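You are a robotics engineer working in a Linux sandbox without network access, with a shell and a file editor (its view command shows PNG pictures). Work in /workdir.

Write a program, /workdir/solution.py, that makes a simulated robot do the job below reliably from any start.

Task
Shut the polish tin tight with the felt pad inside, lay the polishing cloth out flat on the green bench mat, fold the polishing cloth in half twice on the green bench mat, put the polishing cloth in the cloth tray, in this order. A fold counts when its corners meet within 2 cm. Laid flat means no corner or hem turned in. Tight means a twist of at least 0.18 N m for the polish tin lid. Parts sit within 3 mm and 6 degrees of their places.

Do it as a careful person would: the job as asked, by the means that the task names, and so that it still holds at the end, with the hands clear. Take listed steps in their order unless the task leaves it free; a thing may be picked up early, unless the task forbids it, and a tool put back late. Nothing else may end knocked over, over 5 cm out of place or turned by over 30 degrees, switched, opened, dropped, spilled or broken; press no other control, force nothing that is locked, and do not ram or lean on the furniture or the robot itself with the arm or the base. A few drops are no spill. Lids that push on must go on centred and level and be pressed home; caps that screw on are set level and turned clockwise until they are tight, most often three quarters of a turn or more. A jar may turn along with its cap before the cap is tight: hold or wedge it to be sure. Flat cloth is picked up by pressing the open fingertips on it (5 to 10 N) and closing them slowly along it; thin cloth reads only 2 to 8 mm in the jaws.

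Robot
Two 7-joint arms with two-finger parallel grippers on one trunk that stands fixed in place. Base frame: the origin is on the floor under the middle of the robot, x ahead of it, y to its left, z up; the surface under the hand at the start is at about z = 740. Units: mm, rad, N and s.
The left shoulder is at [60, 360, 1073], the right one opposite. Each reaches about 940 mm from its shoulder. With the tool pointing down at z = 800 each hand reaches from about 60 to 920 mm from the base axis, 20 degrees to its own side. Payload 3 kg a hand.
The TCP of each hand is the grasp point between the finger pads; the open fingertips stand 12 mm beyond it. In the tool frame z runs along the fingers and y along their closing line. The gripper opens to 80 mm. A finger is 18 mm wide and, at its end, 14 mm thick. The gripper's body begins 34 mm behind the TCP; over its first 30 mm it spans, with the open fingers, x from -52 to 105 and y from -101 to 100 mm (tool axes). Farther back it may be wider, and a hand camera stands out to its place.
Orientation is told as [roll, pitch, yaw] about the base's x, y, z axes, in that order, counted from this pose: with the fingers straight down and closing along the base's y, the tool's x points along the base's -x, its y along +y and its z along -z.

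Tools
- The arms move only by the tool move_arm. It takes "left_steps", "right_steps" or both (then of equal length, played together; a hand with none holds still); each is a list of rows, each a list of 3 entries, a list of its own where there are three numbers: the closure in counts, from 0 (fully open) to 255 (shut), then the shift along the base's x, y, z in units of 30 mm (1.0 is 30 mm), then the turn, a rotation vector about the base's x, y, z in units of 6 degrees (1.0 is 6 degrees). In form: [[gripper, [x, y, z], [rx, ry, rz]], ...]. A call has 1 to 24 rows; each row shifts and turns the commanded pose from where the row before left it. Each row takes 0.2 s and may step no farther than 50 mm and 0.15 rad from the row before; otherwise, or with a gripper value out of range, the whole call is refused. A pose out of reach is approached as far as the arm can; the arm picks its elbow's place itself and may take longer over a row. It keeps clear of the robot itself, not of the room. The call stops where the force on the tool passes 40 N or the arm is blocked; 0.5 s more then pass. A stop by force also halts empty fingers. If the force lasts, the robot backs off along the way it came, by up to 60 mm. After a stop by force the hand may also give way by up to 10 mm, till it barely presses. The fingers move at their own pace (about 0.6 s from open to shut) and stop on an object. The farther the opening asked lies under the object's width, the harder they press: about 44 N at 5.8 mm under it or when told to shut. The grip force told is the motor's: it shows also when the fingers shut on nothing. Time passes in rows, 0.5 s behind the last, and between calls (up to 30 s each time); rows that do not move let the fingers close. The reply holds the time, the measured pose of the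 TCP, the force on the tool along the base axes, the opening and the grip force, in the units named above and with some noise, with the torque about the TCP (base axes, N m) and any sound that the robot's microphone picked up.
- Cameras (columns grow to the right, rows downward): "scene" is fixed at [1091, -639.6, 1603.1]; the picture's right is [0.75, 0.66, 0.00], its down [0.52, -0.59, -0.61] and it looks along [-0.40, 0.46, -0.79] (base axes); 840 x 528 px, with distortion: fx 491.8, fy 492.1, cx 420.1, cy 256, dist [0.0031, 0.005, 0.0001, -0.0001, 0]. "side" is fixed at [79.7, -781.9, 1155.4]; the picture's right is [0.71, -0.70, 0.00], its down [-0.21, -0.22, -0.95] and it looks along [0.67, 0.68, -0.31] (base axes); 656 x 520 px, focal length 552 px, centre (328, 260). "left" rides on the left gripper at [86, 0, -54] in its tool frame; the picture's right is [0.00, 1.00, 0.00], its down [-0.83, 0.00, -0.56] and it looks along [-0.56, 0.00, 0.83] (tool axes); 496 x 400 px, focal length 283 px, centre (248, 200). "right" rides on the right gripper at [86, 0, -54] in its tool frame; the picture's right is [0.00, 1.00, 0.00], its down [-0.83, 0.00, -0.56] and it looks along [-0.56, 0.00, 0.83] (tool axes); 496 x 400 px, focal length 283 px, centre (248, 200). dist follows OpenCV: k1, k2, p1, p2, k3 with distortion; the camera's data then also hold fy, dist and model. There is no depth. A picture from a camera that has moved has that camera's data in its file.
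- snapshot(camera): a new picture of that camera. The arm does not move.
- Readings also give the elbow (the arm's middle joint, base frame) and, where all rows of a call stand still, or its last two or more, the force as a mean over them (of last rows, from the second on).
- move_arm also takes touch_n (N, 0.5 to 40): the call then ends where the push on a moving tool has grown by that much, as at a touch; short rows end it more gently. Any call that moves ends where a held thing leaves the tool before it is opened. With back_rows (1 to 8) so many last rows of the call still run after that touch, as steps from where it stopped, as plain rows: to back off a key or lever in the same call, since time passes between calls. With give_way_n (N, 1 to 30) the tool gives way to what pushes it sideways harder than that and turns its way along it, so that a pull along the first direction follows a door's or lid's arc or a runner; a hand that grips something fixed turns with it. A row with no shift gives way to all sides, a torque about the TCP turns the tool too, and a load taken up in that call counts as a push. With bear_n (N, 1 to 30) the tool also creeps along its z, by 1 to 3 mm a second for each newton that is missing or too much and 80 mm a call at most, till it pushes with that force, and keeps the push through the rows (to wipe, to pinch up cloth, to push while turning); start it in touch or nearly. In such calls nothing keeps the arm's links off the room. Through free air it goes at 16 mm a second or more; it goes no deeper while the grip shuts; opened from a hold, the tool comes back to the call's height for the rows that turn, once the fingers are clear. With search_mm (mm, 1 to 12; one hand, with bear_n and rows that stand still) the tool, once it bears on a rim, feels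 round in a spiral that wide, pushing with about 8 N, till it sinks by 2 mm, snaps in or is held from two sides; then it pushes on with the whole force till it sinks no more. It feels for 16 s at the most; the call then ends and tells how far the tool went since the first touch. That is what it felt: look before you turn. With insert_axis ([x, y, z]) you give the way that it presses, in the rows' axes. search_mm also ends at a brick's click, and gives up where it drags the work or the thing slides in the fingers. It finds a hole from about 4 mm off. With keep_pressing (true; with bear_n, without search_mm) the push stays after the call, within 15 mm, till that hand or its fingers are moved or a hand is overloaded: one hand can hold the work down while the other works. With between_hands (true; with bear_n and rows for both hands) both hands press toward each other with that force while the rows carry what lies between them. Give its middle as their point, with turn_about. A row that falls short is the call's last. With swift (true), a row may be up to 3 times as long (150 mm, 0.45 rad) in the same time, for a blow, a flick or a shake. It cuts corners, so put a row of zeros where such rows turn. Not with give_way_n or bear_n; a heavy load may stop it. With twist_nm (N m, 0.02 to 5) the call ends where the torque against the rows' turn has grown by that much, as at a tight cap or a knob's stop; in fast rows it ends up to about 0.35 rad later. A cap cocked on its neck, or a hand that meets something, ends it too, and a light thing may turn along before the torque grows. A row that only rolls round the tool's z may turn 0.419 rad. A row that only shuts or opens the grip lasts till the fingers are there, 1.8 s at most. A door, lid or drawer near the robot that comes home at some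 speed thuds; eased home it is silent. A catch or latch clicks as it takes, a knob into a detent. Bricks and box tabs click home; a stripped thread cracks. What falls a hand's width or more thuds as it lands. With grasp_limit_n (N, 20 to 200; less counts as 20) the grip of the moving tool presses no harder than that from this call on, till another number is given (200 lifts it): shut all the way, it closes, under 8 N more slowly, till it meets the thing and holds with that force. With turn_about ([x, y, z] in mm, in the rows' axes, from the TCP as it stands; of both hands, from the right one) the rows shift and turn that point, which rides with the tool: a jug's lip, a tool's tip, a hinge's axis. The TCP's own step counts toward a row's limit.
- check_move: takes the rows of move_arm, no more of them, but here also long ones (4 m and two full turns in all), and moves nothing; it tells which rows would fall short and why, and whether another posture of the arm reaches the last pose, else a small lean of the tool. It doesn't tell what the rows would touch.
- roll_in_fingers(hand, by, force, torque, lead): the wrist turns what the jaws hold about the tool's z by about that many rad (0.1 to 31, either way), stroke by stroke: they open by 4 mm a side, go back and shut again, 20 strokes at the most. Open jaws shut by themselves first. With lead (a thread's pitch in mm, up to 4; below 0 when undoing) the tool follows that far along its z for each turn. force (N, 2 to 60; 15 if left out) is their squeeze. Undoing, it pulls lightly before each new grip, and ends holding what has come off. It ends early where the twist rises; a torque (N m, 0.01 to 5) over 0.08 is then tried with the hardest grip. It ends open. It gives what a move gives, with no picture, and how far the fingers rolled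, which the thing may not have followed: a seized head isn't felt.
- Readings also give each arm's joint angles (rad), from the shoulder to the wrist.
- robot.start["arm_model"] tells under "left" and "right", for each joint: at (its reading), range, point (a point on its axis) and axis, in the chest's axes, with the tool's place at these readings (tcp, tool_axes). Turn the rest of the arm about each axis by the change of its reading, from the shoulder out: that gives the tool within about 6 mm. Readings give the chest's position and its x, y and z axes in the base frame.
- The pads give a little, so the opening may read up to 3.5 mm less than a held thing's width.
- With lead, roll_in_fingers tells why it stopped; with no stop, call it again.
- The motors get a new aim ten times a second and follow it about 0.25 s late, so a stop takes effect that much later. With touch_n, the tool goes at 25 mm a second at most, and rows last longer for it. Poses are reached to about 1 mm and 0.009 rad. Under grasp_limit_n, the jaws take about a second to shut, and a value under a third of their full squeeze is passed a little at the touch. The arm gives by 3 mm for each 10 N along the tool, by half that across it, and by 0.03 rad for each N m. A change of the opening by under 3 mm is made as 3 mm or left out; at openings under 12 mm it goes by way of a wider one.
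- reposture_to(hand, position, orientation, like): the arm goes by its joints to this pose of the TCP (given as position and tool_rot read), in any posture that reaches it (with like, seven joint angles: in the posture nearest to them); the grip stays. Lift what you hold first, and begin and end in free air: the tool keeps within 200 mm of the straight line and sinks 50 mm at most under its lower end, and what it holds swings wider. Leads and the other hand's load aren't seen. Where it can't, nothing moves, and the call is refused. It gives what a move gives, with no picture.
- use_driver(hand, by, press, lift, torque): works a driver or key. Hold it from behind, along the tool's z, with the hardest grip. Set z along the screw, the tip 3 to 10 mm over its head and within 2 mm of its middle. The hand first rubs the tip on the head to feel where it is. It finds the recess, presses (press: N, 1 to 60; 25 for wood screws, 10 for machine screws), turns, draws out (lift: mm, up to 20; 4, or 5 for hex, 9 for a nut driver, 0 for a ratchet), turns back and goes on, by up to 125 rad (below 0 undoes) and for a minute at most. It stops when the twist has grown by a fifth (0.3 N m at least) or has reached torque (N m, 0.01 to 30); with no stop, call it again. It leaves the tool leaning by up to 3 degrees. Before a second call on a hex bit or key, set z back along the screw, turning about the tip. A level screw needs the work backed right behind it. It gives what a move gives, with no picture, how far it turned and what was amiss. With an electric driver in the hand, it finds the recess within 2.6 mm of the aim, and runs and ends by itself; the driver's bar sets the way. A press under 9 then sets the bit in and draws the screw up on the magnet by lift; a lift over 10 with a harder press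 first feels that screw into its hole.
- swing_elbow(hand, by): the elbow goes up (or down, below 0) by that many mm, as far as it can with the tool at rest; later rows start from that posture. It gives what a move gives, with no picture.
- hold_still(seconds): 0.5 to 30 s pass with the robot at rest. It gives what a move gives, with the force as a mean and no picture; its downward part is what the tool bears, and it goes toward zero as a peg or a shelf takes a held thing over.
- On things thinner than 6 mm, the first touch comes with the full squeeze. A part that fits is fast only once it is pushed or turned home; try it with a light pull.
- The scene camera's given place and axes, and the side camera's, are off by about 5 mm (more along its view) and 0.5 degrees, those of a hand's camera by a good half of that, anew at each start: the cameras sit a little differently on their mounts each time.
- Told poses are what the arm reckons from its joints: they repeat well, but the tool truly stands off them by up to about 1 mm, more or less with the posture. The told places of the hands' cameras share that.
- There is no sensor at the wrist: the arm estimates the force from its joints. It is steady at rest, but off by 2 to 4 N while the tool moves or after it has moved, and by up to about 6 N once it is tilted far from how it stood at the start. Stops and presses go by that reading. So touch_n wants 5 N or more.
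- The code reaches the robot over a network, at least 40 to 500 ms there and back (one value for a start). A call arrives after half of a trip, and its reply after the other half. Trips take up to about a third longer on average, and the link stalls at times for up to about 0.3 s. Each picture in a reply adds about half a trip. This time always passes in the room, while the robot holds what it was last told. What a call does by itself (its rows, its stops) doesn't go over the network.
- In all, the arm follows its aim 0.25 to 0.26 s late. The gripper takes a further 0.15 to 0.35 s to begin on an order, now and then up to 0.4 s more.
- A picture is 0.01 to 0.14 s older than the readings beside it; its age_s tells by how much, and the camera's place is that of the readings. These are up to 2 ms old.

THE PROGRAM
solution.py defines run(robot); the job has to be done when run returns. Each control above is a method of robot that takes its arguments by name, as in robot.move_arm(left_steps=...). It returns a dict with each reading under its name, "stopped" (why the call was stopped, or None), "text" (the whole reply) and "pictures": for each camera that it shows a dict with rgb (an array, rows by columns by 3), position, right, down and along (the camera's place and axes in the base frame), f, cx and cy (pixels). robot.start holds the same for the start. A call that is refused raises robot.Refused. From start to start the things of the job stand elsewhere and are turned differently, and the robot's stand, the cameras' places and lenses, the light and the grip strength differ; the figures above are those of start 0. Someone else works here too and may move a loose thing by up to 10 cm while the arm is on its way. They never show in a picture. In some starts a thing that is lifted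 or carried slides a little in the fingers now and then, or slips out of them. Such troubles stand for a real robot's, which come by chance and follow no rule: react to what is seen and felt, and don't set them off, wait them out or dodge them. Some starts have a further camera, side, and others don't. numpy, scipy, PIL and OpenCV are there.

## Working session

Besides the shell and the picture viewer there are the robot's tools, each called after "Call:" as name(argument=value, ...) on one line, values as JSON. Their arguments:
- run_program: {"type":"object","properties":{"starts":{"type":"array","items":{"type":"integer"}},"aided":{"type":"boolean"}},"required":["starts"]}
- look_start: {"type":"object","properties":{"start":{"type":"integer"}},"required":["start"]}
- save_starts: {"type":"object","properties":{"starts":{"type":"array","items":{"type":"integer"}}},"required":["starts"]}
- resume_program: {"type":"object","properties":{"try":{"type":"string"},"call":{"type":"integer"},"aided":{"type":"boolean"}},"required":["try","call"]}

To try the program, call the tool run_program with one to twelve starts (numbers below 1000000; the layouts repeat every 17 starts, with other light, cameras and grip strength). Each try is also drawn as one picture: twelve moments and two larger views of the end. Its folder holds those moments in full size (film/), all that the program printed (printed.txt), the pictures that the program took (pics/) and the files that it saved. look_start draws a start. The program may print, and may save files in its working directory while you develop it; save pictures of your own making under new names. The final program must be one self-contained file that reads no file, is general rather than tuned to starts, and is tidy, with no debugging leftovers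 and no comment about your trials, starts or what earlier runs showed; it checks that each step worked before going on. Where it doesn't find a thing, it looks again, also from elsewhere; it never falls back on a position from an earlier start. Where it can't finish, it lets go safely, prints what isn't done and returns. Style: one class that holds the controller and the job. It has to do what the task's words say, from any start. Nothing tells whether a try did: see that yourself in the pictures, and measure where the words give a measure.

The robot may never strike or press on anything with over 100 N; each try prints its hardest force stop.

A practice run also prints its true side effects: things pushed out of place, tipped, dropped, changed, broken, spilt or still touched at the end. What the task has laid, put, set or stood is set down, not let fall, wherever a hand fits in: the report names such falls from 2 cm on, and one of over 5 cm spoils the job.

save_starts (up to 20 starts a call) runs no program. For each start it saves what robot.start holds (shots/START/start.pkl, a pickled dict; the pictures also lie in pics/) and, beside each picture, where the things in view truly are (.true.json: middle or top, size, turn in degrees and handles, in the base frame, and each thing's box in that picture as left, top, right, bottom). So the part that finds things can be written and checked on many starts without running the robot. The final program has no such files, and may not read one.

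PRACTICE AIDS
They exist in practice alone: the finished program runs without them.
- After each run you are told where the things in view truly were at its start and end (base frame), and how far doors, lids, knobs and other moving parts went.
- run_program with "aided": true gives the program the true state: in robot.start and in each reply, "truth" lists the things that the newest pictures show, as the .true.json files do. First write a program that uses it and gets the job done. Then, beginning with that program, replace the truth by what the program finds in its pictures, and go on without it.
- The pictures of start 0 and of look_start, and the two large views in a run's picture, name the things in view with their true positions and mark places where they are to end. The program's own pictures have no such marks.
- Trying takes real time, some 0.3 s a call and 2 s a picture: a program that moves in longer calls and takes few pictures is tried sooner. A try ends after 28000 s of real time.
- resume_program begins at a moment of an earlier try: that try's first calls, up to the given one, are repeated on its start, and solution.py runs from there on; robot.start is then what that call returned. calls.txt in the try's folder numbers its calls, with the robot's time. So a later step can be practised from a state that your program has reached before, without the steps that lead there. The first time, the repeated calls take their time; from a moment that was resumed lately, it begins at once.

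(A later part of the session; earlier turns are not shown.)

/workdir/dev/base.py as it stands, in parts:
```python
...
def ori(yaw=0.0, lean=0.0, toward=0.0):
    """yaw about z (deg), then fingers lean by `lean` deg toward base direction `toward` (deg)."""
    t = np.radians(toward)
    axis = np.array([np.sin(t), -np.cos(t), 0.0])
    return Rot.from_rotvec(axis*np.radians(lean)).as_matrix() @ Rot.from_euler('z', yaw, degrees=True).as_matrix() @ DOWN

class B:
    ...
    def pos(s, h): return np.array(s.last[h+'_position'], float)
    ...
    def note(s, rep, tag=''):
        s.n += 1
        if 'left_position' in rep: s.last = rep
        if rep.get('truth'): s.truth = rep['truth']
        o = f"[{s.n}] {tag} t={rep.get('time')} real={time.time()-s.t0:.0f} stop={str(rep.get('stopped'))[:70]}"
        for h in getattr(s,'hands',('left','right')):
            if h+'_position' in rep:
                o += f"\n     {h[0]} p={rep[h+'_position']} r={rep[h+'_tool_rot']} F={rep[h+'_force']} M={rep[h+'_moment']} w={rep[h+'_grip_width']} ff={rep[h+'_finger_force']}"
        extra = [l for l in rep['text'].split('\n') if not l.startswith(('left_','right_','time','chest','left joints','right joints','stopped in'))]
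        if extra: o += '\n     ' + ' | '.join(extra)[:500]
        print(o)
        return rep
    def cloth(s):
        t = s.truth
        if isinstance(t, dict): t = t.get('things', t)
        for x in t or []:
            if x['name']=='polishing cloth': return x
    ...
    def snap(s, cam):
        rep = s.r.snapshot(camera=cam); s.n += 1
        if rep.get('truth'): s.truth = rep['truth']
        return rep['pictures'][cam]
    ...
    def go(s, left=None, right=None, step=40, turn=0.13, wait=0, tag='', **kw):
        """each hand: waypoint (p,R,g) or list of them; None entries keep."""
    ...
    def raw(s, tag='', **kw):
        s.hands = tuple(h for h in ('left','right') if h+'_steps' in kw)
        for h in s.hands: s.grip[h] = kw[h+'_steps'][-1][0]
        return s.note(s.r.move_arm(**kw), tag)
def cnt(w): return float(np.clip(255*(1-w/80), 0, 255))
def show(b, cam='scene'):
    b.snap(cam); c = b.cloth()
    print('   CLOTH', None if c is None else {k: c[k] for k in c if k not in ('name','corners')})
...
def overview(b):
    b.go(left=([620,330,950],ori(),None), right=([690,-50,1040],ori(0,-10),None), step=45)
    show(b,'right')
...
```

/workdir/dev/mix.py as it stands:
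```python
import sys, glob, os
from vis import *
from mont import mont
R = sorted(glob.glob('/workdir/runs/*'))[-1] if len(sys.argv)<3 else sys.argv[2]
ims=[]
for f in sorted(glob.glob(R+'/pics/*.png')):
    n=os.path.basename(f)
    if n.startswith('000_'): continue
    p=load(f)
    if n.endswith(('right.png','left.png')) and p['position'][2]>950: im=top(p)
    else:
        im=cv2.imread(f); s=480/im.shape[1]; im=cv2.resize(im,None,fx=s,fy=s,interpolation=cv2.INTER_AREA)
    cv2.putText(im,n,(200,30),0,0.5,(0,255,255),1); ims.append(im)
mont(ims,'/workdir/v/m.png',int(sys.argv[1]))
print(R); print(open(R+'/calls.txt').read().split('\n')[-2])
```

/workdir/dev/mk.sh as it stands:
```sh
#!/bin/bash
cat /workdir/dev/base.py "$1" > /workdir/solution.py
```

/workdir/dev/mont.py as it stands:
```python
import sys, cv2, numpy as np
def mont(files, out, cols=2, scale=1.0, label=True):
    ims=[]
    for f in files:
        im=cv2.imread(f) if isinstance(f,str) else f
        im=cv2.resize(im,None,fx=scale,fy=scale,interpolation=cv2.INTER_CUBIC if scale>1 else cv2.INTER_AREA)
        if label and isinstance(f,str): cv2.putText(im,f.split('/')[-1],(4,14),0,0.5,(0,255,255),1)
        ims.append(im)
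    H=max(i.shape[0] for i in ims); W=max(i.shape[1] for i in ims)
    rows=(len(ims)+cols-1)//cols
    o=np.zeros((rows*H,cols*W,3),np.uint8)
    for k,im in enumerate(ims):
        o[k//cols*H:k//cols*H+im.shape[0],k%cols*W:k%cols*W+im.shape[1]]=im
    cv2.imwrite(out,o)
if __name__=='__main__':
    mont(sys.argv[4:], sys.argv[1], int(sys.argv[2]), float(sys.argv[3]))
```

Call:
resume_program(try="runs/012_start0", call=101, aided=true)

```text
start 0: the program ran to its end; ended at 225 s after 22 calls; force stops 0; side effects: none; picture: runs/013_start0/film.png
truly, at the start (base frame, mm): polish tin middle [675.0, 250.0, 760.0], turned -78.0 degrees; felt pad middle [795.0, 379.0, 746.0], turned -65.0 degrees; polish tin lid middle [816.0, 239.0, 746.0], turned -101.0 degrees; polishing cloth middle [765.0, -29.0, 759.0], its own corners [[660.0, 30.0, 745.0], [696.0, -147.0, 745.0], [853.0, -97.0, 745.0], [822.0, 87.0, 745.0]], 33% lying open; green bench mat top [765.0, -50.0, 744.0], turned -90.0 degrees; cloth tray top [765.0, -415.0, 744.0], turned -90.0 degrees; cloth tray middle [765.0, -415.0, 755.0], turned -90.0 degrees
truly, at the end (base frame, mm): polish tin middle [675.0, 250.0, 760.0], turned -78.0 degrees; felt pad middle [795.0, 379.0, 746.0], turned -65.0 degrees; polish tin lid middle [816.0, 239.0, 746.0], turned -101.0 degrees; polishing cloth middle [728.0, 11.0, 746.0], its own corners [[562.0, 186.0, 749.0], [562.0, -152.0, 747.0], [890.0, -160.0, 746.0], [887.0, 178.0, 745.0]], 99% lying open; green bench mat top [765.0, -50.0, 744.0], turned -90.0 degrees; cloth tray top [765.0, -415.0, 744.0], turned -90.0 degrees
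al=19 stop=None
     l p=[779.8, 147.1, 826.5] r=[0.003, 0.0, 0.0] F=[0.0, -0.6, 0.9] M=[0.01, 0.0, 0.02] w=0.0 ff=34.2
[9]  t=206.1 real=21 stop=None
     r p=[875.7, -163.7, 767.0] r=[-0.002, -0.38, 0.002] F=[-0.1, 1.0, 1.0] M=[-0.07, 0.17, -0.07] w=0.0 ff=31.1
[10] touch t=207.7 real=23 stop=stopped in row 5 (right hand): the force on the tool changed by as muc
     r p=[876.7, -163.4, 760.9] r=[0.0, -0.382, 0.002] F=[1.0, 1.0, 1.9] M=[-0.04, 0.26, 0.01] w=0.0 ff=31.4
[11] drag t=209.1 real=25 stop=None
     r p=[882.3, -168.0, 760.7] r=[0.002, -0.382, 0.002] F=[-0.3, 2.0, 3.4] M=[-0.03, 0.32, -0.09] w=0.0 ff=31.8
[12]  t=210.2 real=27 stop=None
     r p=[881.9, -168.8, 829.2] r=[0.0, -0.386, 0.002] F=[0.5, 0.9, 1.0] M=[-0.16, 0.23, -0.06] w=0.0 ff=31.3
[13]  t=212.2 real=29 stop=None
     l p=[876.0, 136.6, 767.5] r=[0.0, -0.434, 0.003] F=[0.0, 0.1, -0.2] M=[0.02, -0.08, 0.18] w=0.0 ff=33.8
[14] touch t=213.8 real=31 stop=stopped in row 5 (left hand): the force on the tool changed by as much
     l p=[875.9, 136.8, 760.7] r=[0.0, -0.434, 0.003] F=[-0.3, 0.7, 0.3] M=[0.02, -0.12, 0.09] w=0.0 ff=33.6
[15] drag t=215.2 real=34 stop=None
     l p=[881.5, 144.3, 760.6] r=[-0.003, -0.434, 0.003] F=[-1.2, -3.4, 4.1] M=[-0.04, -0.11, 0.01] w=0.0 ff=34.1
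[16]  t=216.2 real=35 stop=None
     l p=[881.4, 146.4, 826.2] r=[0.0, -0.433, 0.003] F=[-0.1, -0.4, -0.6] M=[-0.04, -0.18, 0.21] w=0.0 ff=34.3
[17]  t=218.6 real=37 stop=None
     l p=[578.7, 142.7, 768.2] r=[0.0, -0.007, 0.0] F=[-0.7, -0.2, 0.8] M=[-0.05, -0.09, 0.06] w=0.0 ff=34.7
[18] touch t=220.3 real=39 stop=stopped in row 5 (left hand): the force on the tool changed by as much
     l p=[578.5, 142.6, 758.5] r=[-0.002, -0.007, 0.0] F=[0.3, -0.5, 2.6] M=[0.0, -0.07, 0.23] w=0.0 ff=33.4
[19] drag t=221.7 real=41 stop=None
     l p=[571.6, 143.2, 758.1] r=[-0.002, -0.009, 0.0] F=[2.5, -0.9, 3.5] M=[-0.05, -0.09, 0.14] w=0.0 ff=34.5
[20]  t=222.7 real=42 stop=None
     l p=[570.7, 143.1, 826.7] r=[-0.002, 0.0, -0.002] F=[-1.5, -0.7, 0.0] M=[0.02, -0.26, 0.02] w=0.0 ff=33.6
[21]  t=224.6 real=43 stop=None
     l p=[620.0, 329.3, 950.5] r=[-0.003, 0.002, -0.004] F=[0.2, -1.8, 0.3] M=[0.07, -0.02, 0.0] w=0.0 ff=33.9
     r p=[689.3, -49.8, 1039.9] r=[-0.005, 0.166, -0.002] F=[1.3, 1.6, 0.1] M=[-0.09, 0.25, 0.15] w=0.0 ff=31.3
   CLOTH {'centre': [728.0, 11.0, 746.0], 'top_z': 758.0, 'own_corners': [[562.0, 186.0, 749.0], [562.0, -152.0, 747.0], [890.0, -160.0, 746.0], [887.0, 178.0, 745.0]], 'lies_open': 0.99}
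```

```bash
cd /workdir/dev; python3 mix.py 4
```

```text
/workdir/runs/013_start0
123 224.7 s snapshot
```

View /workdir/v/m.png

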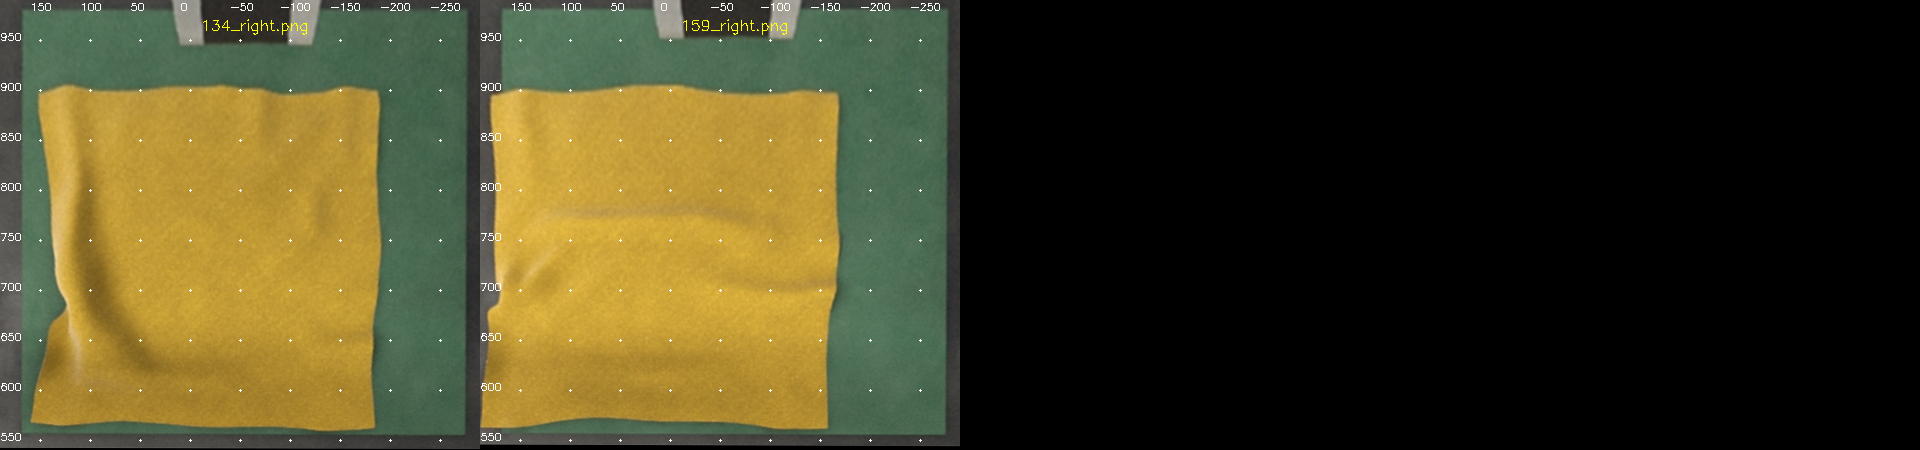

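```bash
cd /workdir/dev && cat >> base.py <<'EOF'
def pinch3(b, T, w=54, force=8, **kw):
    """T: hand -> (tip xy, R)"""
    P = {h: (np.array(xy,float)-R[:2,2]*10, R) for h,(xy,R) in T.items()}
    g0 = cnt(w)
    b.go(**{h: [([*p,830],R,g0), ([*p,768],R,g0)] for h,(p,R) in P.items()}, step=45, tag='over')
    b.go(**{h: ([*p,748],R,g0) for h,(p,R) in P.items()}, step=3, touch_n=5, tag='touch')
    b.raw(**{h+'_steps': [[g0,Z,Z]]*5 + [[255,Z,Z]]*2 for h in P}, bear_n=force, insert_axis=[0,0,-1], tag='pinch', **kw)
    b.go(**{h: (b.pos(h)+[0,0,20],None,255) for h in P}, step=10, tag='lift')
    return all(b.last[h+'_grip_width']>1 for h in P)
def path(b, W, **kw): return b.go(left=[w['left'] for w in W], right=[w['right'] for w in W], **kw)
EOF
cat > e12.py <<'EOF'
def run(robot):
    b = B(robot)
    ok = pinch3(b, {'left': ([725,160],ori(-90)), 'right': ([726,-142],ori(90))})
    b.snap('left'); b.snap('right')
    if not ok: return
    def both(x, z, half=151, yc=-15): return dict(left=([x,yc+half,z], ori(-90), None), right=([x,yc-half,z], ori(90), None))
    path(b,[both(725,960,yc=9)], step=25)
    show(b,'side')
    path(b,[both(790,960), both(790,940), both(770,920)], step=20)
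    show(b,'side')
    path(b,[both(700,850), both(630,785), both(595,768), both(590,764)], step=20)
    show(b,'side')
    b.go(left=(None,None,cnt(20)), right=(None,None,cnt(20)), wait=1)
    b.go(left=(b.pos('left')+[0,0,70],None,None), right=(b.pos('right')+[0,0,70],None,None))
    overview(b)
EOF
./mk.sh e12.py
```

```text
(no output)
```

Call:
resume_program(try="runs/013_start0", call=123, aided=true)

```text
start 0: the program ran to its end; ended at 235 s after 6 calls; force stops 0; side effects: polish cloth is still touched; picture: runs/014_start0/film.png
truly, at the start (base frame, mm): polish tin middle [675.0, 250.0, 760.0], turned -78.0 degrees; felt pad middle [795.0, 379.0, 746.0], turned -65.0 degrees; polish tin lid middle [816.0, 239.0, 746.0], turned -101.0 degrees; polishing cloth middle [765.0, -29.0, 759.0], its own corners [[660.0, 30.0, 745.0], [696.0, -147.0, 745.0], [853.0, -97.0, 745.0], [822.0, 87.0, 745.0]], 33% lying open; green bench mat top [765.0, -50.0, 744.0], turned -90.0 degrees; cloth tray top [765.0, -415.0, 744.0], turned -90.0 degrees; cloth tray middle [765.0, -415.0, 755.0], turned -90.0 degrees
truly, at the end (base frame, mm): polish tin middle [675.0, 250.0, 760.0], turned -78.0 degrees; felt pad middle [795.0, 379.0, 746.0], turned -65.0 degrees; polish tin lid middle [816.0, 239.0, 746.0], turned -101.0 degrees; polishing cloth middle [730.0, 11.0, 748.0], its own corners [[572.0, 189.0, 749.0], [576.0, -152.0, 746.0], [875.0, -163.0, 745.0], [885.0, 176.0, 746.0]], 95% lying open; green bench mat top [765.0, -50.0, 744.0], turned -90.0 degrees; cloth tray top [765.0, -415.0, 744.0], turned -90.0 degrees; cloth tray middle [765.0, -415.0, 755.0], turned -90.0 degrees
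[1] over t=228.5 real=2 stop=None
     l p=[724.9, 160.0, 767.9] r=[0.003, -0.002, -1.567] F=[0.2, -1.5, 1.0] M=[0.16, 0.03, 0.04] w=54.1 ff=0.0
     r p=[725.5, -142.2, 767.0] r=[0.005, 0.005, 1.573] F=[-1.3, 0.9, 0.5] M=[0.03, -0.12, -0.02] w=54.4 ff=0.2
[2] touch t=230.2 real=5 stop=stopped in row 5 (left hand): the force on the tool changed by as much
     l p=[725.8, 160.4, 759.2] r=[0.001, -0.002, -1.567] F=[0.8, -0.5, 3.0] M=[0.04, 0.1, 0.05] w=54.1 ff=0.0
     r p=[726.1, -141.8, 759.0] r=[0.003, 0.005, 1.571] F=[-0.3, 1.1, 1.3] M=[-0.09, 0.02, 0.0] w=54.4 ff=0.5
[3] pinch t=234.0 real=11 stop=None
     l p=[725.5, 160.1, 758.1] r=[0.003, -0.002, -1.567] F=[-2.3, 0.3, 9.5] M=[0.08, -0.05, 0.06] w=0.0 ff=30.3
     r p=[726.9, -141.9, 758.6] r=[-0.005, 0.003, 1.571] F=[0.7, 1.5, 7.0] M=[0.01, 0.22, 0.02] w=2.4 ff=39.4
[4] lift t=235.0 real=13 stop=None
     l p=[725.6, 160.2, 774.4] r=[0.001, -0.004, -1.567] F=[-0.1, 0.4, -0.3] M=[-0.09, -0.08, -0.02] w=0.0 ff=30.3
     r p=[725.9, -142.3, 774.6] r=[-0.003, 0.003, 1.571] F=[-0.8, 2.1, 0.7] M=[-0.17, 0.14, -0.05] w=2.4 ff=38.9
```

```bash
cd /workdir/dev; python3 mix.py 4; head -14 $(ls -d /workdir/runs/* | tail -1)/printed.txt
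```

```text
/workdir/runs/014_start0
129 235.2 s snapshot
[1] over t=228.5 real=2 stop=None
     l p=[724.9, 160.0, 767.9] r=[0.003, -0.002, -1.567] F=[0.2, -1.5, 1.0] M=[0.16, 0.03, 0.04] w=54.1 ff=0.0
     r p=[725.5, -142.2, 767.0] r=[0.005, 0.005, 1.573] F=[-1.3, 0.9, 0.5] M=[0.03, -0.12, -0.02] w=54.4 ff=0.2
[2] touch t=230.2 real=5 stop=stopped in row 5 (left hand): the force on the tool changed by as much
     l p=[725.8, 160.4, 759.2] r=[0.001, -0.002, -1.567] F=[0.8, -0.5, 3.0] M=[0.04, 0.1, 0.05] w=54.1 ff=0.0
     r p=[726.1, -141.8, 759.0] r=[0.003, 0.005, 1.571] F=[-0.3, 1.1, 1.3] M=[-0.09, 0.02, 0.0] w=54.4 ff=0.5
[3] pinch t=234.0 real=11 stop=None
     l p=[725.5, 160.1, 758.1] r=[0.003, -0.002, -1.567] F=[-2.3, 0.3, 9.5] M=[0.08, -0.05, 0.06] w=0.0 ff=30.3
     r p=[726.9, -141.9, 758.6] r=[-0.005, 0.003, 1.571] F=[0.7, 1.5, 7.0] M=[0.01, 0.22, 0.02] w=2.4 ff=39.4
[4] lift t=235.0 real=13 stop=None
     l p=[725.6, 160.2, 774.4] r=[0.001, -0.004, -1.567] F=[-0.1, 0.4, -0.3] M=[-0.09, -0.08, -0.02] w=0.0 ff=30.3
     r p=[725.9, -142.3, 774.6] r=[-0.003, 0.003, 1.571] F=[-0.8, 2.1, 0.7] M=[-0.17, 0.14, -0.05] w=2.4 ff=38.9
```

View /workdir/v/m.png

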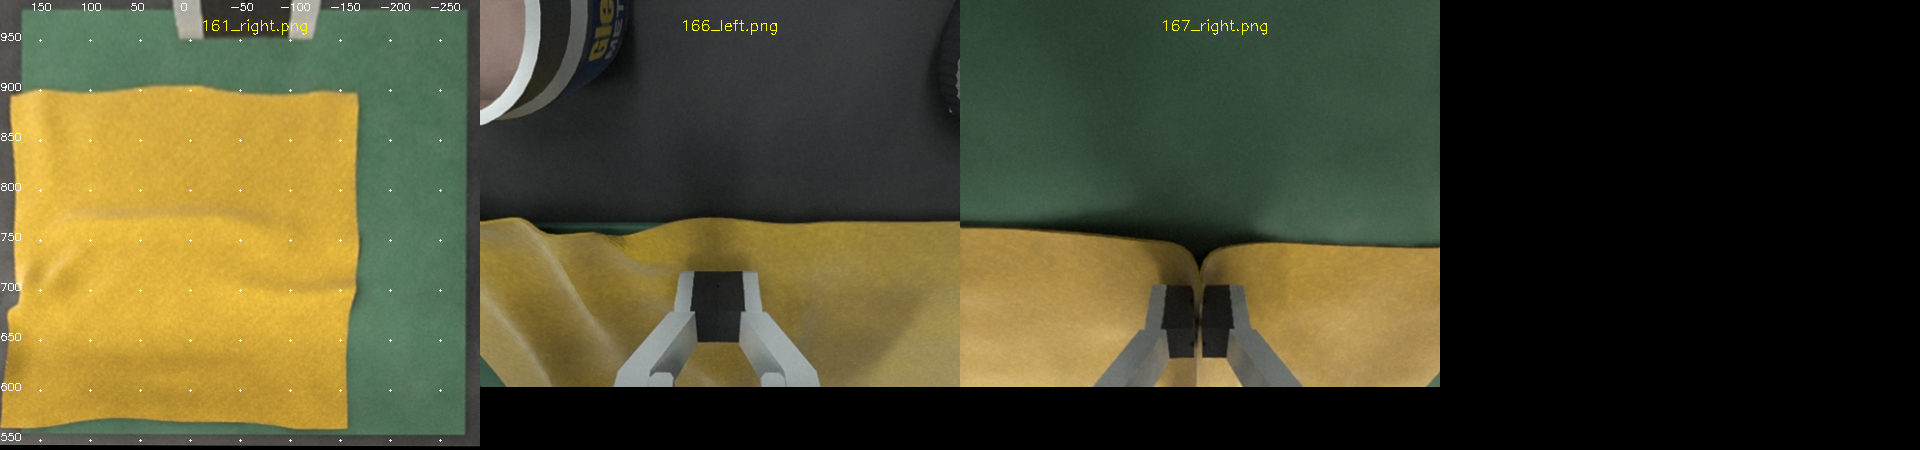

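```bash
cd /workdir/dev && sed -i 's/        print(o)$/        if not getattr(s,"quiet",False): print(o)/' base.py && cat >> base.py <<'EOF'
def corners(b):
    b.snap('right'); return np.array(b.cloth()['own_corners'])
def press(b, P, w, force, tail, **kw):
    g0 = cnt(w)
    b.go(**{h: [([*p,b.pos(h)[2] if b.pos(h)[2]<830 else 830],R,g0), ([*p,764],R,g0)] for h,(p,R) in P.items()}, step=45, tag='over')
    return b.raw(**{h+'_steps': [[g0,Z,Z]]*6 + (tail[h] if isinstance(tail,dict) else tail) for h in P}, bear_n=force, insert_axis=[0,0,-1], tag='press', **kw)
EOF
cat > e13.py <<'EOF'
def run(robot):
    b = B(robot)
    P = {'left': ([725,140],ori(-90)), 'right': ([726,-120],ori(90))}
    press(b, P, 80, 4, [[0,[0,-0.2,0],Z]]*10)
    b.go(**{h: (b.pos(h)+[0,0,30],None,None) for h in P})
    c = corners(b); print(c.tolist())
    b.quiet = True
    def ramp(w, d): return [[cnt(x),Z,Z] for x in np.arange(w-d, 13, -d)] + [[255,Z,Z]]
    for w, force, mode in [(54,8,'fast'),(54,8,'lim'),(54,8,'r8'),(80,8,'fast'),(54,5,'lim'),(54,12,'lim'),(40,8,'lim'),(40,8,'r8'),(66,8,'lim')]:
        x = c[:,0].mean()
        P = {'left': ([x,(c[0,1]+c[3,1])/2-16],ori(-90)), 'right': ([x,(c[1,1]+c[2,1])/2+16],ori(90))}
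        t0 = b.last['time']
        rep = press(b, P, w, force, ramp(w,8) if mode=='r8' else [[255,Z,Z]], grasp_limit_n=40 if mode=='lim' else 200)
        t1 = b.last['time']
        st = [(rep[h+'_position'][2], rep[h+'_force'][2], rep[h+'_grip_width']) for h in P]
        b.go(**{h: (b.pos(h)+[0,0,10],None,255) for h in P}, step=10)
        c1 = corners(b)
        print(w, force, mode, 'dt %.1f'%(t1-t0), st, [(b.last[h+'_grip_width'], b.last[h+'_finger_force']) for h in P], 'dx', (c1-c)[:,0].tolist())
        b.go(**{h: (b.pos(h)*[1,1,0]+[0,0,762],None,255) for h in P}, step=10)
        b.raw(**{h+'_steps': [[255,Z,Z]]*5 + [[cnt(w),Z,Z]] for h in P}, bear_n=4, insert_axis=[0,0,-1], grasp_limit_n=200)
        b.go(**{h: (b.pos(h)+[0,0,25],None,None) for h in P})
        c2 = corners(b); print('      back', (c2-c)[:,0].tolist(), b.cloth()['lies_open']); c = c2
    overview(b)
EOF
./mk.sh e13.py
```

```text
(no output)
```

Call:
resume_program(try="runs/013_start0", call=123, aided=true)

```text
start 0: the program ran to its end; ended at 351 s after 78 calls; force stops 0; side effects: none; picture: runs/015_start0/film.png
truly, at the start (base frame, mm): polish tin middle [675.0, 250.0, 760.0], turned -78.0 degrees; felt pad middle [795.0, 379.0, 746.0], turned -65.0 degrees; polish tin lid middle [816.0, 239.0, 746.0], turned -101.0 degrees; polishing cloth middle [765.0, -29.0, 759.0], its own corners [[660.0, 30.0, 745.0], [696.0, -147.0, 745.0], [853.0, -97.0, 745.0], [822.0, 87.0, 745.0]], 33% lying open; green bench mat top [765.0, -50.0, 744.0], turned -90.0 degrees; cloth tray top [765.0, -415.0, 744.0], turned -90.0 degrees; cloth tray middle [765.0, -415.0, 755.0], turned -90.0 degrees
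truly, at the end (base frame, mm): polish tin middle [675.0, 250.0, 760.0], turned -78.0 degrees; felt pad middle [795.0, 379.0, 746.0], turned -65.0 degrees; polish tin lid middle [816.0, 239.0, 746.0], turned -101.0 degrees; polishing cloth middle [727.0, -30.0, 752.0], its own corners [[618.0, 138.0, 751.0], [637.0, -183.0, 746.0], [823.0, -193.0, 745.0], [826.0, 78.0, 752.0]], 51% lying open; green bench mat top [765.0, -50.0, 744.0], turned -90.0 degrees; cloth tray top [765.0, -415.0, 744.0], turned -90.0 degrees
[1] over t=228.6 real=2 stop=None
     l p=[725.6, 139.3, 763.8] r=[0.001, -0.007, -1.567] F=[0.2, -1.8, 0.1] M=[0.17, 0.01, 0.04] w=80.0 ff=0.0
     r p=[725.8, -119.4, 763.3] r=[0.007, 0.003, 1.569] F=[-1.1, 0.8, 0.8] M=[0.02, -0.1, -0.02] w=79.6 ff=0.2
[2] press t=232.4 real=9 stop=None
     l p=[725.4, 80.2, 757.8] r=[0.002, -0.005, -1.568] F=[0.1, 2.1, 2.8] M=[-0.04, -0.04, 0.02] w=80.0 ff=0.1
     r p=[726.2, -177.9, 758.5] r=[0.002, 0.002, 1.573] F=[0.3, 5.3, 5.4] M=[-0.02, 0.14, 0.08] w=79.6 ff=0.1
[3]  t=233.3 real=10 stop=None
     l p=[725.0, 79.4, 786.9] r=[0.004, -0.003, -1.568] F=[-0.1, -1.2, 1.0] M=[0.11, -0.06, 0.03] w=80.0 ff=0.0
     r p=[726.0, -180.7, 786.8] r=[0.005, 0.004, 1.569] F=[0.6, 1.8, 0.4] M=[-0.11, 0.13, 0.07] w=79.6 ff=0.2
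[[567.0, 150.0, 751.0], [559.0, -183.0, 746.0], [892.0, -198.0, 745.0], [884.0, 141.0, 746.0]]
54 8 fast dt 6.5 [(757.9, 8.0, 2.2), (758.3, 6.6, 2.2)] [(2.2, 43.8), (2.2, 44.5)] dx [8.0, 17.0, -15.0, -10.0]
      back [8.0, 17.0, -15.0, -8.0] 0.93
54 8 lim dt 8.0 [(757.9, 7.8, 5.7), (758.5, 7.7, 2.5)] [(2.4, 44.1), (2.5, 40.1)] dx [0.0, 21.0, -19.0, -11.0]
      back [-1.0, 21.0, -19.0, -6.0] 0.85
54 8 r8 dt 11.1 [(758.0, 7.3, 3.0), (758.5, 8.0, 3.3)] [(2.9, 5.9), (2.5, 44.0)] dx [0.0, 16.0, -19.0, 1.0]
      back [0.0, 11.0, -20.0, 1.0] 0.81
80 8 fast dt 7.3 [(758.0, 8.1, 2.5), (761.1, 8.4, 3.8)] [(2.5, 43.7), (3.4, 44.6)] dx [31.0, 34.0, -16.0, -22.0]
      back [31.0, 35.0, -14.0, -22.0] 0.67
54 5 lim dt 5.0 [(758.5, 5.9, 6.1), (758.5, 4.5, 3.9)] [(6.1, 30.7), (3.9, 43.8)] dx [7.0, 7.0, 4.0, -20.0]
      back [3.0, -10.0, 3.0, -15.0] 0.64
54 12 lim dt 4.9 [(757.9, 11.1, 5.0), (758.2, 10.4, 4.5)] [(5.0, 30.5), (4.3, 35.1)] dx [9.0, 12.0, -4.0, -10.0]
      back [-5.0, 1.0, -5.0, 5.0] 0.62
40 8 lim dt 8.4 [(758.4, 8.2, 7.2), (758.5, 7.1, 4.0)] [(5.5, 10.6), (4.0, 44.0)] dx [4.0, 10.0, 1.0, -21.0]
      back [3.0, 6.0, 0.0, -20.0] 0.58
40 8 r8 dt 4.8 [(759.9, 2.0, 15.6), (758.9, 0.3, 14.2)] [(5.7, 9.0), (4.3, 44.2)] dx [16.0, 9.0, -3.0, -2.0]
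      back [15.0, 4.0, -2.0, 1.0] 0.58
66 8 lim dt 5.4 [(757.9, 7.3, 4.0), (758.6, 8.9, 4.0)] [(4.0, 44.3), (3.9, 43.9)] dx [21.0, 19.0, -19.0, -12.0]
      back [-3.0, -7.0, 3.0, 6.0] 0.51
   CLOTH {'centre': [727.0, -30.0, 752.0], 'top_z': 780.0, 'own_corners': [[618.0, 138.0, 751.0], [637.0, -183.0, 746.0], [823.0, -193.0, 745.0], [826.0, 78.0, 752.0]], 'lies_open': 0.51}
```

```bash
cd /workdir/dev; python3 mix.py 7; head -14 $(ls -d /workdir/runs/* | tail -1)/printed.txt
```

```text
/workdir/runs/015_start0
201 351.3 s snapshot
[1] over t=228.6 real=2 stop=None
     l p=[725.6, 139.3, 763.8] r=[0.001, -0.007, -1.567] F=[0.2, -1.8, 0.1] M=[0.17, 0.01, 0.04] w=80.0 ff=0.0
     r p=[725.8, -119.4, 763.3] r=[0.007, 0.003, 1.569] F=[-1.1, 0.8, 0.8] M=[0.02, -0.1, -0.02] w=79.6 ff=0.2
[2] press t=232.4 real=9 stop=None
     l p=[725.4, 80.2, 757.8] r=[0.002, -0.005, -1.568] F=[0.1, 2.1, 2.8] M=[-0.04, -0.04, 0.02] w=80.0 ff=0.1
     r p=[726.2, -177.9, 758.5] r=[0.002, 0.002, 1.573] F=[0.3, 5.3, 5.4] M=[-0.02, 0.14, 0.08] w=79.6 ff=0.1
[3]  t=233.3 real=10 stop=None
     l p=[725.0, 79.4, 786.9] r=[0.004, -0.003, -1.568] F=[-0.1, -1.2, 1.0] M=[0.11, -0.06, 0.03] w=80.0 ff=0.0
     r p=[726.0, -180.7, 786.8] r=[0.005, 0.004, 1.569] F=[0.6, 1.8, 0.4] M=[-0.11, 0.13, 0.07] w=79.6 ff=0.2
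[[567.0, 150.0, 751.0], [559.0, -183.0, 746.0], [892.0, -198.0, 745.0], [884.0, 141.0, 746.0]]
54 8 fast dt 6.5 [(757.9, 8.0, 2.2), (758.3, 6.6, 2.2)] [(2.2, 43.8), (2.2, 44.5)] dx [8.0, 17.0, -15.0, -10.0]
      back [8.0, 17.0, -15.0, -8.0] 0.93
54 8 lim dt 8.0 [(757.9, 7.8, 5.7), (758.5, 7.7, 2.5)] [(2.4, 44.1), (2.5, 40.1)] dx [0.0, 21.0, -19.0, -11.0]
      back [-1.0, 21.0, -19.0, -6.0] 0.85
```

```bash
cd /workdir/dev && cat > e14.py <<'EOF'
def run(robot):
    b = B(robot)
    c = corners(b); x = c[:,0].mean()
    yl, yr = (c[0,1]+c[3,1])/2-16, (c[1,1]+c[2,1])/2+16
    P = {'left': ([x,yl],ori(-90)), 'right': ([x,yr],ori(90))}
    press(b, P, 54, 8, [[255,Z,Z]])
    def both(x, z, half=(yl-yr)/2, yc=(yl+yr)/2): return dict(left=([x,yc+half,z], ori(-90), None), right=([x,yc-half,z], ori(90), None))
    path(b,[both(x,850)], step=20)
    show(b,'side')
    path(b,[both(x,960)], step=25)
    show(b,'side')
    path(b,[both(775,960), both(775,945), both(755,922)], step=20)
    show(b,'side')
    path(b,[both(690,855), both(625,790), both(592,768), both(585,764)], step=20)
    show(b,'side')
    b.go(left=(None,None,cnt(20)), right=(None,None,cnt(20)), wait=1)
    b.go(left=(b.pos('left')+[0,0,70],None,None), right=(b.pos('right')+[0,0,70],None,None))
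    overview(b)
EOF
./mk.sh e14.py
```

```text
(no output)
```

Call:
resume_program(try="runs/015_start0", call=126, aided=true)

```text
start 0: the program ran to its end; ended at 259 s after 15 calls; force stops 0; side effects: none; picture: runs/016_start0/film.png
truly, at the start (base frame, mm): polish tin middle [675.0, 250.0, 760.0], turned -78.0 degrees; felt pad middle [795.0, 379.0, 746.0], turned -65.0 degrees; polish tin lid middle [816.0, 239.0, 746.0], turned -101.0 degrees; polishing cloth middle [765.0, -29.0, 759.0], its own corners [[660.0, 30.0, 745.0], [696.0, -147.0, 745.0], [853.0, -97.0, 745.0], [822.0, 87.0, 745.0]], 33% lying open; green bench mat top [765.0, -50.0, 744.0], turned -90.0 degrees; cloth tray top [765.0, -415.0, 744.0], turned -90.0 degrees; cloth tray middle [765.0, -415.0, 755.0], turned -90.0 degrees
truly, at the end (base frame, mm): polish tin middle [675.0, 250.0, 760.0], turned -78.0 degrees; felt pad middle [795.0, 379.0, 746.0], turned -65.0 degrees; polish tin lid middle [816.0, 239.0, 746.0], turned -101.0 degrees; polishing cloth middle [652.0, -27.0, 747.0], its own corners [[726.0, 152.0, 745.0], [735.0, -189.0, 745.0], [737.0, -194.0, 747.0], [714.0, 144.0, 748.0]], 53% lying open; green bench mat top [765.0, -50.0, 744.0], turned -90.0 degrees; cloth tray top [765.0, -415.0, 744.0], turned -90.0 degrees
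0.6, 0.2] M=[-0.05, 0.22, 0.06] w=2.2 ff=44.2
   CLOTH {'centre': [726.0, -27.0, 780.0], 'top_z': 849.0, 'own_corners': [[616.0, 148.0, 746.0], [620.0, -191.0, 746.0], [838.0, -194.0, 745.0], [814.0, 144.0, 745.0]], 'lies_open': 0.66}
[6]  t=245.2 real=27 stop=None
     l p=[725.2, 129.7, 960.2] r=[0.003, 0.002, -1.571] F=[0.3, -1.8, 0.3] M=[0.08, -0.02, -0.01] w=1.9 ff=41.6
     r p=[725.2, -174.7, 961.4] r=[-0.002, 0.0, 1.573] F=[2.2, 1.1, -0.2] M=[-0.06, 0.34, -0.02] w=2.2 ff=43.9
   CLOTH {'centre': [724.0, -28.0, 876.0], 'top_z': 964.0, 'own_corners': [[712.0, 146.0, 797.0], [710.0, -190.0, 799.0], [719.0, -195.0, 796.0], [726.0, 138.0, 813.0]], 'lies_open': 0.11}
[8]  t=247.2 real=33 stop=None
     l p=[755.4, 130.4, 922.3] r=[0.0, -0.002, -1.572] F=[0.8, -1.7, 1.4] M=[0.17, 0.02, 0.09] w=1.9 ff=41.6
     r p=[754.9, -174.1, 921.3] r=[-0.003, 0.0, 1.573] F=[0.4, 1.4, 0.2] M=[-0.07, 0.19, -0.01] w=2.2 ff=44.8
   CLOTH {'centre': [756.0, -27.0, 838.0], 'top_z': 924.0, 'own_corners': [[746.0, 147.0, 759.0], [745.0, -189.0, 758.0], [756.0, -194.0, 756.0], [759.0, 141.0, 776.0]], 'lies_open': 0.11}
[10]  t=250.5 real=43 stop=None
     l p=[586.2, 127.7, 767.4] r=[0.007, -0.005, -1.572] F=[1.3, -1.0, 9.5] M=[0.04, -0.03, 0.11] w=2.2 ff=42.7
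     r p=[585.0, -175.1, 763.8] r=[0.0, 0.0, 1.565] F=[2.4, 0.2, 0.9] M=[0.12, 0.33, 0.05] w=2.2 ff=43.6
   CLOTH {'centre': [653.0, -27.0, 747.0], 'top_z': 767.0, 'own_corners': [[728.0, 151.0, 745.0], [735.0, -189.0, 745.0], [737.0, -194.0, 747.0], [714.0, 144.0, 748.0]], 'lies_open': 0.5}
[12]  t=253.4 real=50 stop=None
     l p=[586.8, 127.7, 770.6] r=[0.007, -0.005, -1.572] F=[0.5, -1.7, -0.1] M=[0.15, -0.07, 0.09] w=19.9 ff=0.1
     r p=[584.8, -174.8, 763.8] r=[0.002, 0.0, 1.565] F=[1.5, 0.5, -0.9] M=[0.02, 0.33, 0.06] w=20.2 ff=0.0
[13]  t=255.2 real=53 stop=None
     l p=[584.6, 128.7, 833.1] r=[0.0, 0.002, -1.573] F=[-0.9, -1.8, 1.7] M=[0.09, -0.17, 0.01] w=19.9 ff=0.1
     r p=[586.0, -175.1, 834.1] r=[0.002, 0.0, 1.565] F=[-0.1, 1.0, 2.2] M=[-0.16, 0.25, 0.06] w=20.2 ff=0.0
[14]  t=258.4 real=55 stop=None
     l p=[619.9, 329.9, 950.7] r=[-0.004, -0.004, 0.005] F=[-0.7, -0.5, 0.1] M=[-0.07, -0.16, 0.05] w=19.9 ff=0.0
     r p=[688.8, -49.7, 1039.0] r=[0.0, 0.178, 0.0] F=[0.6, 2.6, -0.1] M=[-0.26, 0.31, 0.17] w=20.2 ff=0.1
   CLOTH {'centre': [652.0, -27.0, 747.0], 'top_z': 765.0, 'own_corners': [[726.0, 152.0, 745.0], [735.0, -189.0, 745.0], [737.0, -194.0, 747.0], [714.0, 144.0, 748.0]], 'lies_open': 0.53}
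```

```bash
cd /workdir/dev; python3 mix.py 4
```

```text
/workdir/runs/016_start0
141 258.5 s snapshot
```

View /workdir/v/m.png

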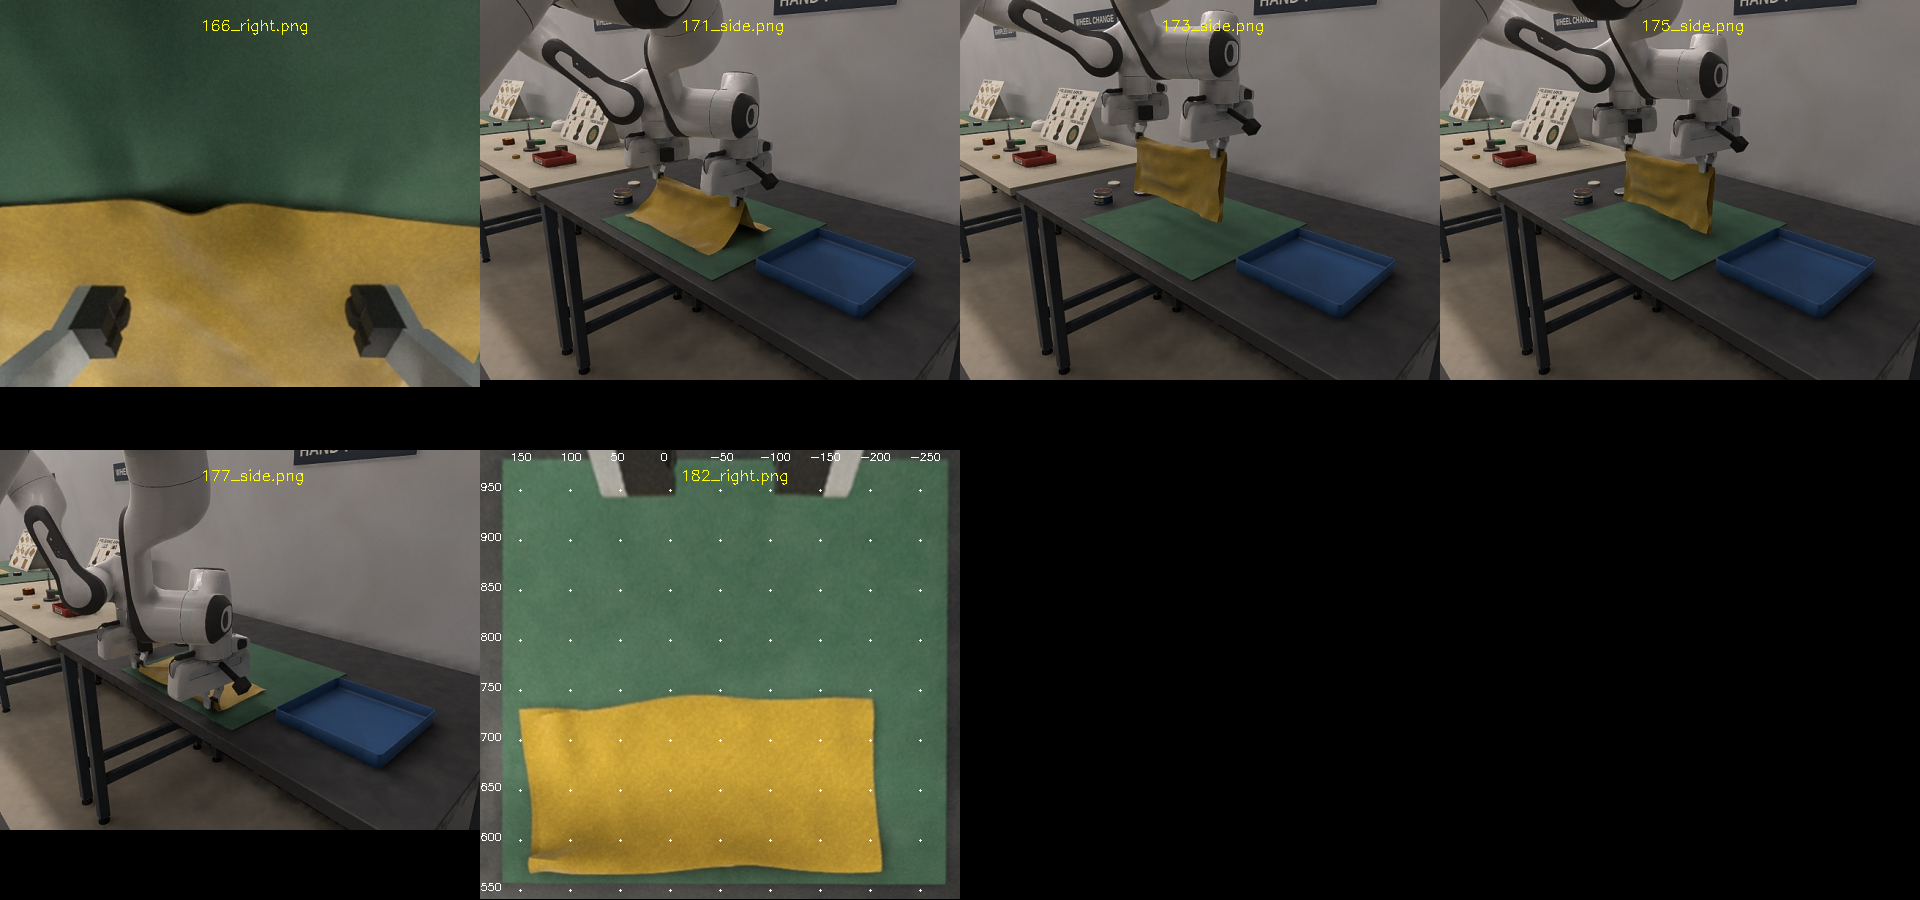

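```bash
cd /workdir/dev && cat > e15.py <<'EOF'
def run(robot):
    b = B(robot)
    b.go(right=[([722,-100,950],ori(90),cnt(54)), ([722,-22,860],ori(180),None)], left=[([560,200,900],ori(0,10),cnt(54)), ([560,200,900],ori(0,10),cnt(54))], step=45)
    b.go(left=([580,-28,860],ori(0,20),None), step=20)
    P = {'left': ([583,-28],ori(0,20)), 'right': ([718,-22],ori(180))}
    press(b, P, 54, 8, [[255,Z,Z]])
    b.snap('side')
    b.go(**{h: (b.pos(h)+[0,0,80],None,255) for h in P}, step=20)
    show(b,'side'); b.snap('scene')
EOF
./mk.sh e15.py
```

```text
(no output)
```

Call:
resume_program(try="runs/016_start0", call=141, aided=true)

```text
start 0: the program ran to its end; ended at 275 s after 9 calls; force stops 0; side effects: none; picture: runs/017_start0/film.png
truly, at the start (base frame, mm): polish tin middle [675.0, 250.0, 760.0], turned -78.0 degrees; felt pad middle [795.0, 379.0, 746.0], turned -65.0 degrees; polish tin lid middle [816.0, 239.0, 746.0], turned -101.0 degrees; polishing cloth middle [765.0, -29.0, 759.0], its own corners [[660.0, 30.0, 745.0], [696.0, -147.0, 745.0], [853.0, -97.0, 745.0], [822.0, 87.0, 745.0]], 33% lying open; green bench mat top [765.0, -50.0, 744.0], turned -90.0 degrees; cloth tray top [765.0, -415.0, 744.0], turned -90.0 degrees; cloth tray middle [765.0, -415.0, 755.0], turned -90.0 degrees
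truly, at the end (base frame, mm): polish tin middle [675.0, 250.0, 760.0], turned -78.0 degrees; felt pad middle [795.0, 379.0, 746.0], turned -65.0 degrees; polish tin lid middle [816.0, 239.0, 746.0], turned -101.0 degrees; polishing cloth middle [652.0, -27.0, 747.0], its own corners [[726.0, 152.0, 745.0], [735.0, -189.0, 745.0], [737.0, -194.0, 747.0], [714.0, 144.0, 748.0]], 53% lying open; green bench mat top [765.0, -50.0, 744.0], turned -90.0 degrees; cloth tray top [765.0, -415.0, 744.0], turned -90.0 degrees; cloth tray middle [765.0, -415.0, 755.0], turned -90.0 degrees
[1]  t=264.0 real=4 stop=None
     l p=[559.4, 199.8, 899.9] r=[0.003, -0.173, 0.005] F=[-0.2, 0.0, -0.4] M=[-0.01, 0.02, 0.1] w=54.0 ff=0.0
     r p=[722.0, -34.2, 875.7] r=[0.005, -0.005, 2.897] F=[0.2, 1.1, 1.0] M=[-0.02, 0.21, 0.03] w=54.3 ff=0.2
[2]  t=265.7 real=6 stop=None
     l p=[559.5, 199.9, 899.9] r=[0.003, -0.173, 0.005] F=[1.0, -0.3, 0.9] M=[-0.01, -0.05, 0.13] w=54.0 ff=0.1
     r p=[721.6, -22.5, 861.3] r=[0.002, -0.002, 3.137] F=[-0.2, 1.1, 0.8] M=[-0.01, 0.11, -0.08] w=54.3 ff=0.0
[3]  t=268.3 real=8 stop=None
     l p=[575.4, 27.0, 869.8] r=[0.005, -0.306, -0.003] F=[0.8, 0.7, 0.0] M=[-0.14, 0.06, -0.03] w=54.0 ff=0.1
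     left hand out of reach, approached as far as the arm can: row 10 (row 10: the arm would meet the other arm; short by 17.0 mm and 0.017 rad)
[4] over t=270.1 real=9 stop=None
     l p=[577.0, 18.5, 863.4] r=[0.004, -0.312, -0.004] F=[-0.5, -0.7, 0.2] M=[0.05, -0.1, 0.06] w=54.0 ff=0.1
     r p=[719.5, -21.9, 845.6] r=[0.0, -0.005, 3.138] F=[-1.3, 2.3, 0.5] M=[-0.14, -0.06, 0.12] w=54.3 ff=0.0
     left hand out of reach, approached as far as the arm can: row 1 (row 1: the arm would meet the other arm; short by 24.0 mm and 0.017 rad)
[5] press t=272.7 real=12 stop=None
     l p=[576.6, 18.5, 845.4] r=[0.004, -0.311, -0.004] F=[0.0, 0.0, 0.4] M=[-0.01, -0.02, 0.1] w=0.0 ff=34.3
     r p=[719.6, -22.0, 834.3] r=[0.0, -0.005, 3.138] F=[-0.2, 1.9, 2.7] M=[-0.09, 0.11, 0.02] w=0.0 ff=21.7
[7]  t=274.4 real=15 stop=None
     l p=[576.8, 18.3, 925.3] r=[0.004, -0.311, -0.004] F=[-0.8, 0.1, 0.2] M=[-0.09, -0.12, 0.05] w=0.0 ff=34.2
     r p=[719.0, -22.2, 914.4] r=[-0.002, -0.005, 3.14] F=[-0.7, 1.1, 0.2] M=[-0.09, 0.03, -0.03] w=0.0 ff=21.4
   CLOTH {'centre': [652.0, -27.0, 747.0], 'top_z': 765.0, 'own_corners': [[726.0, 152.0, 745.0], [735.0, -189.0, 745.0], [737.0, -194.0, 747.0], [714.0, 144.0, 748.0]], 'lies_open': 0.53}
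```

```bash
cd /workdir/dev; R=$(ls -d /workdir/runs/* | tail -1); python3 mont.py ../v/m.png 3 0.9 $(ls $R/pics/*.png | tail -3)
```

```text
(no output)
```

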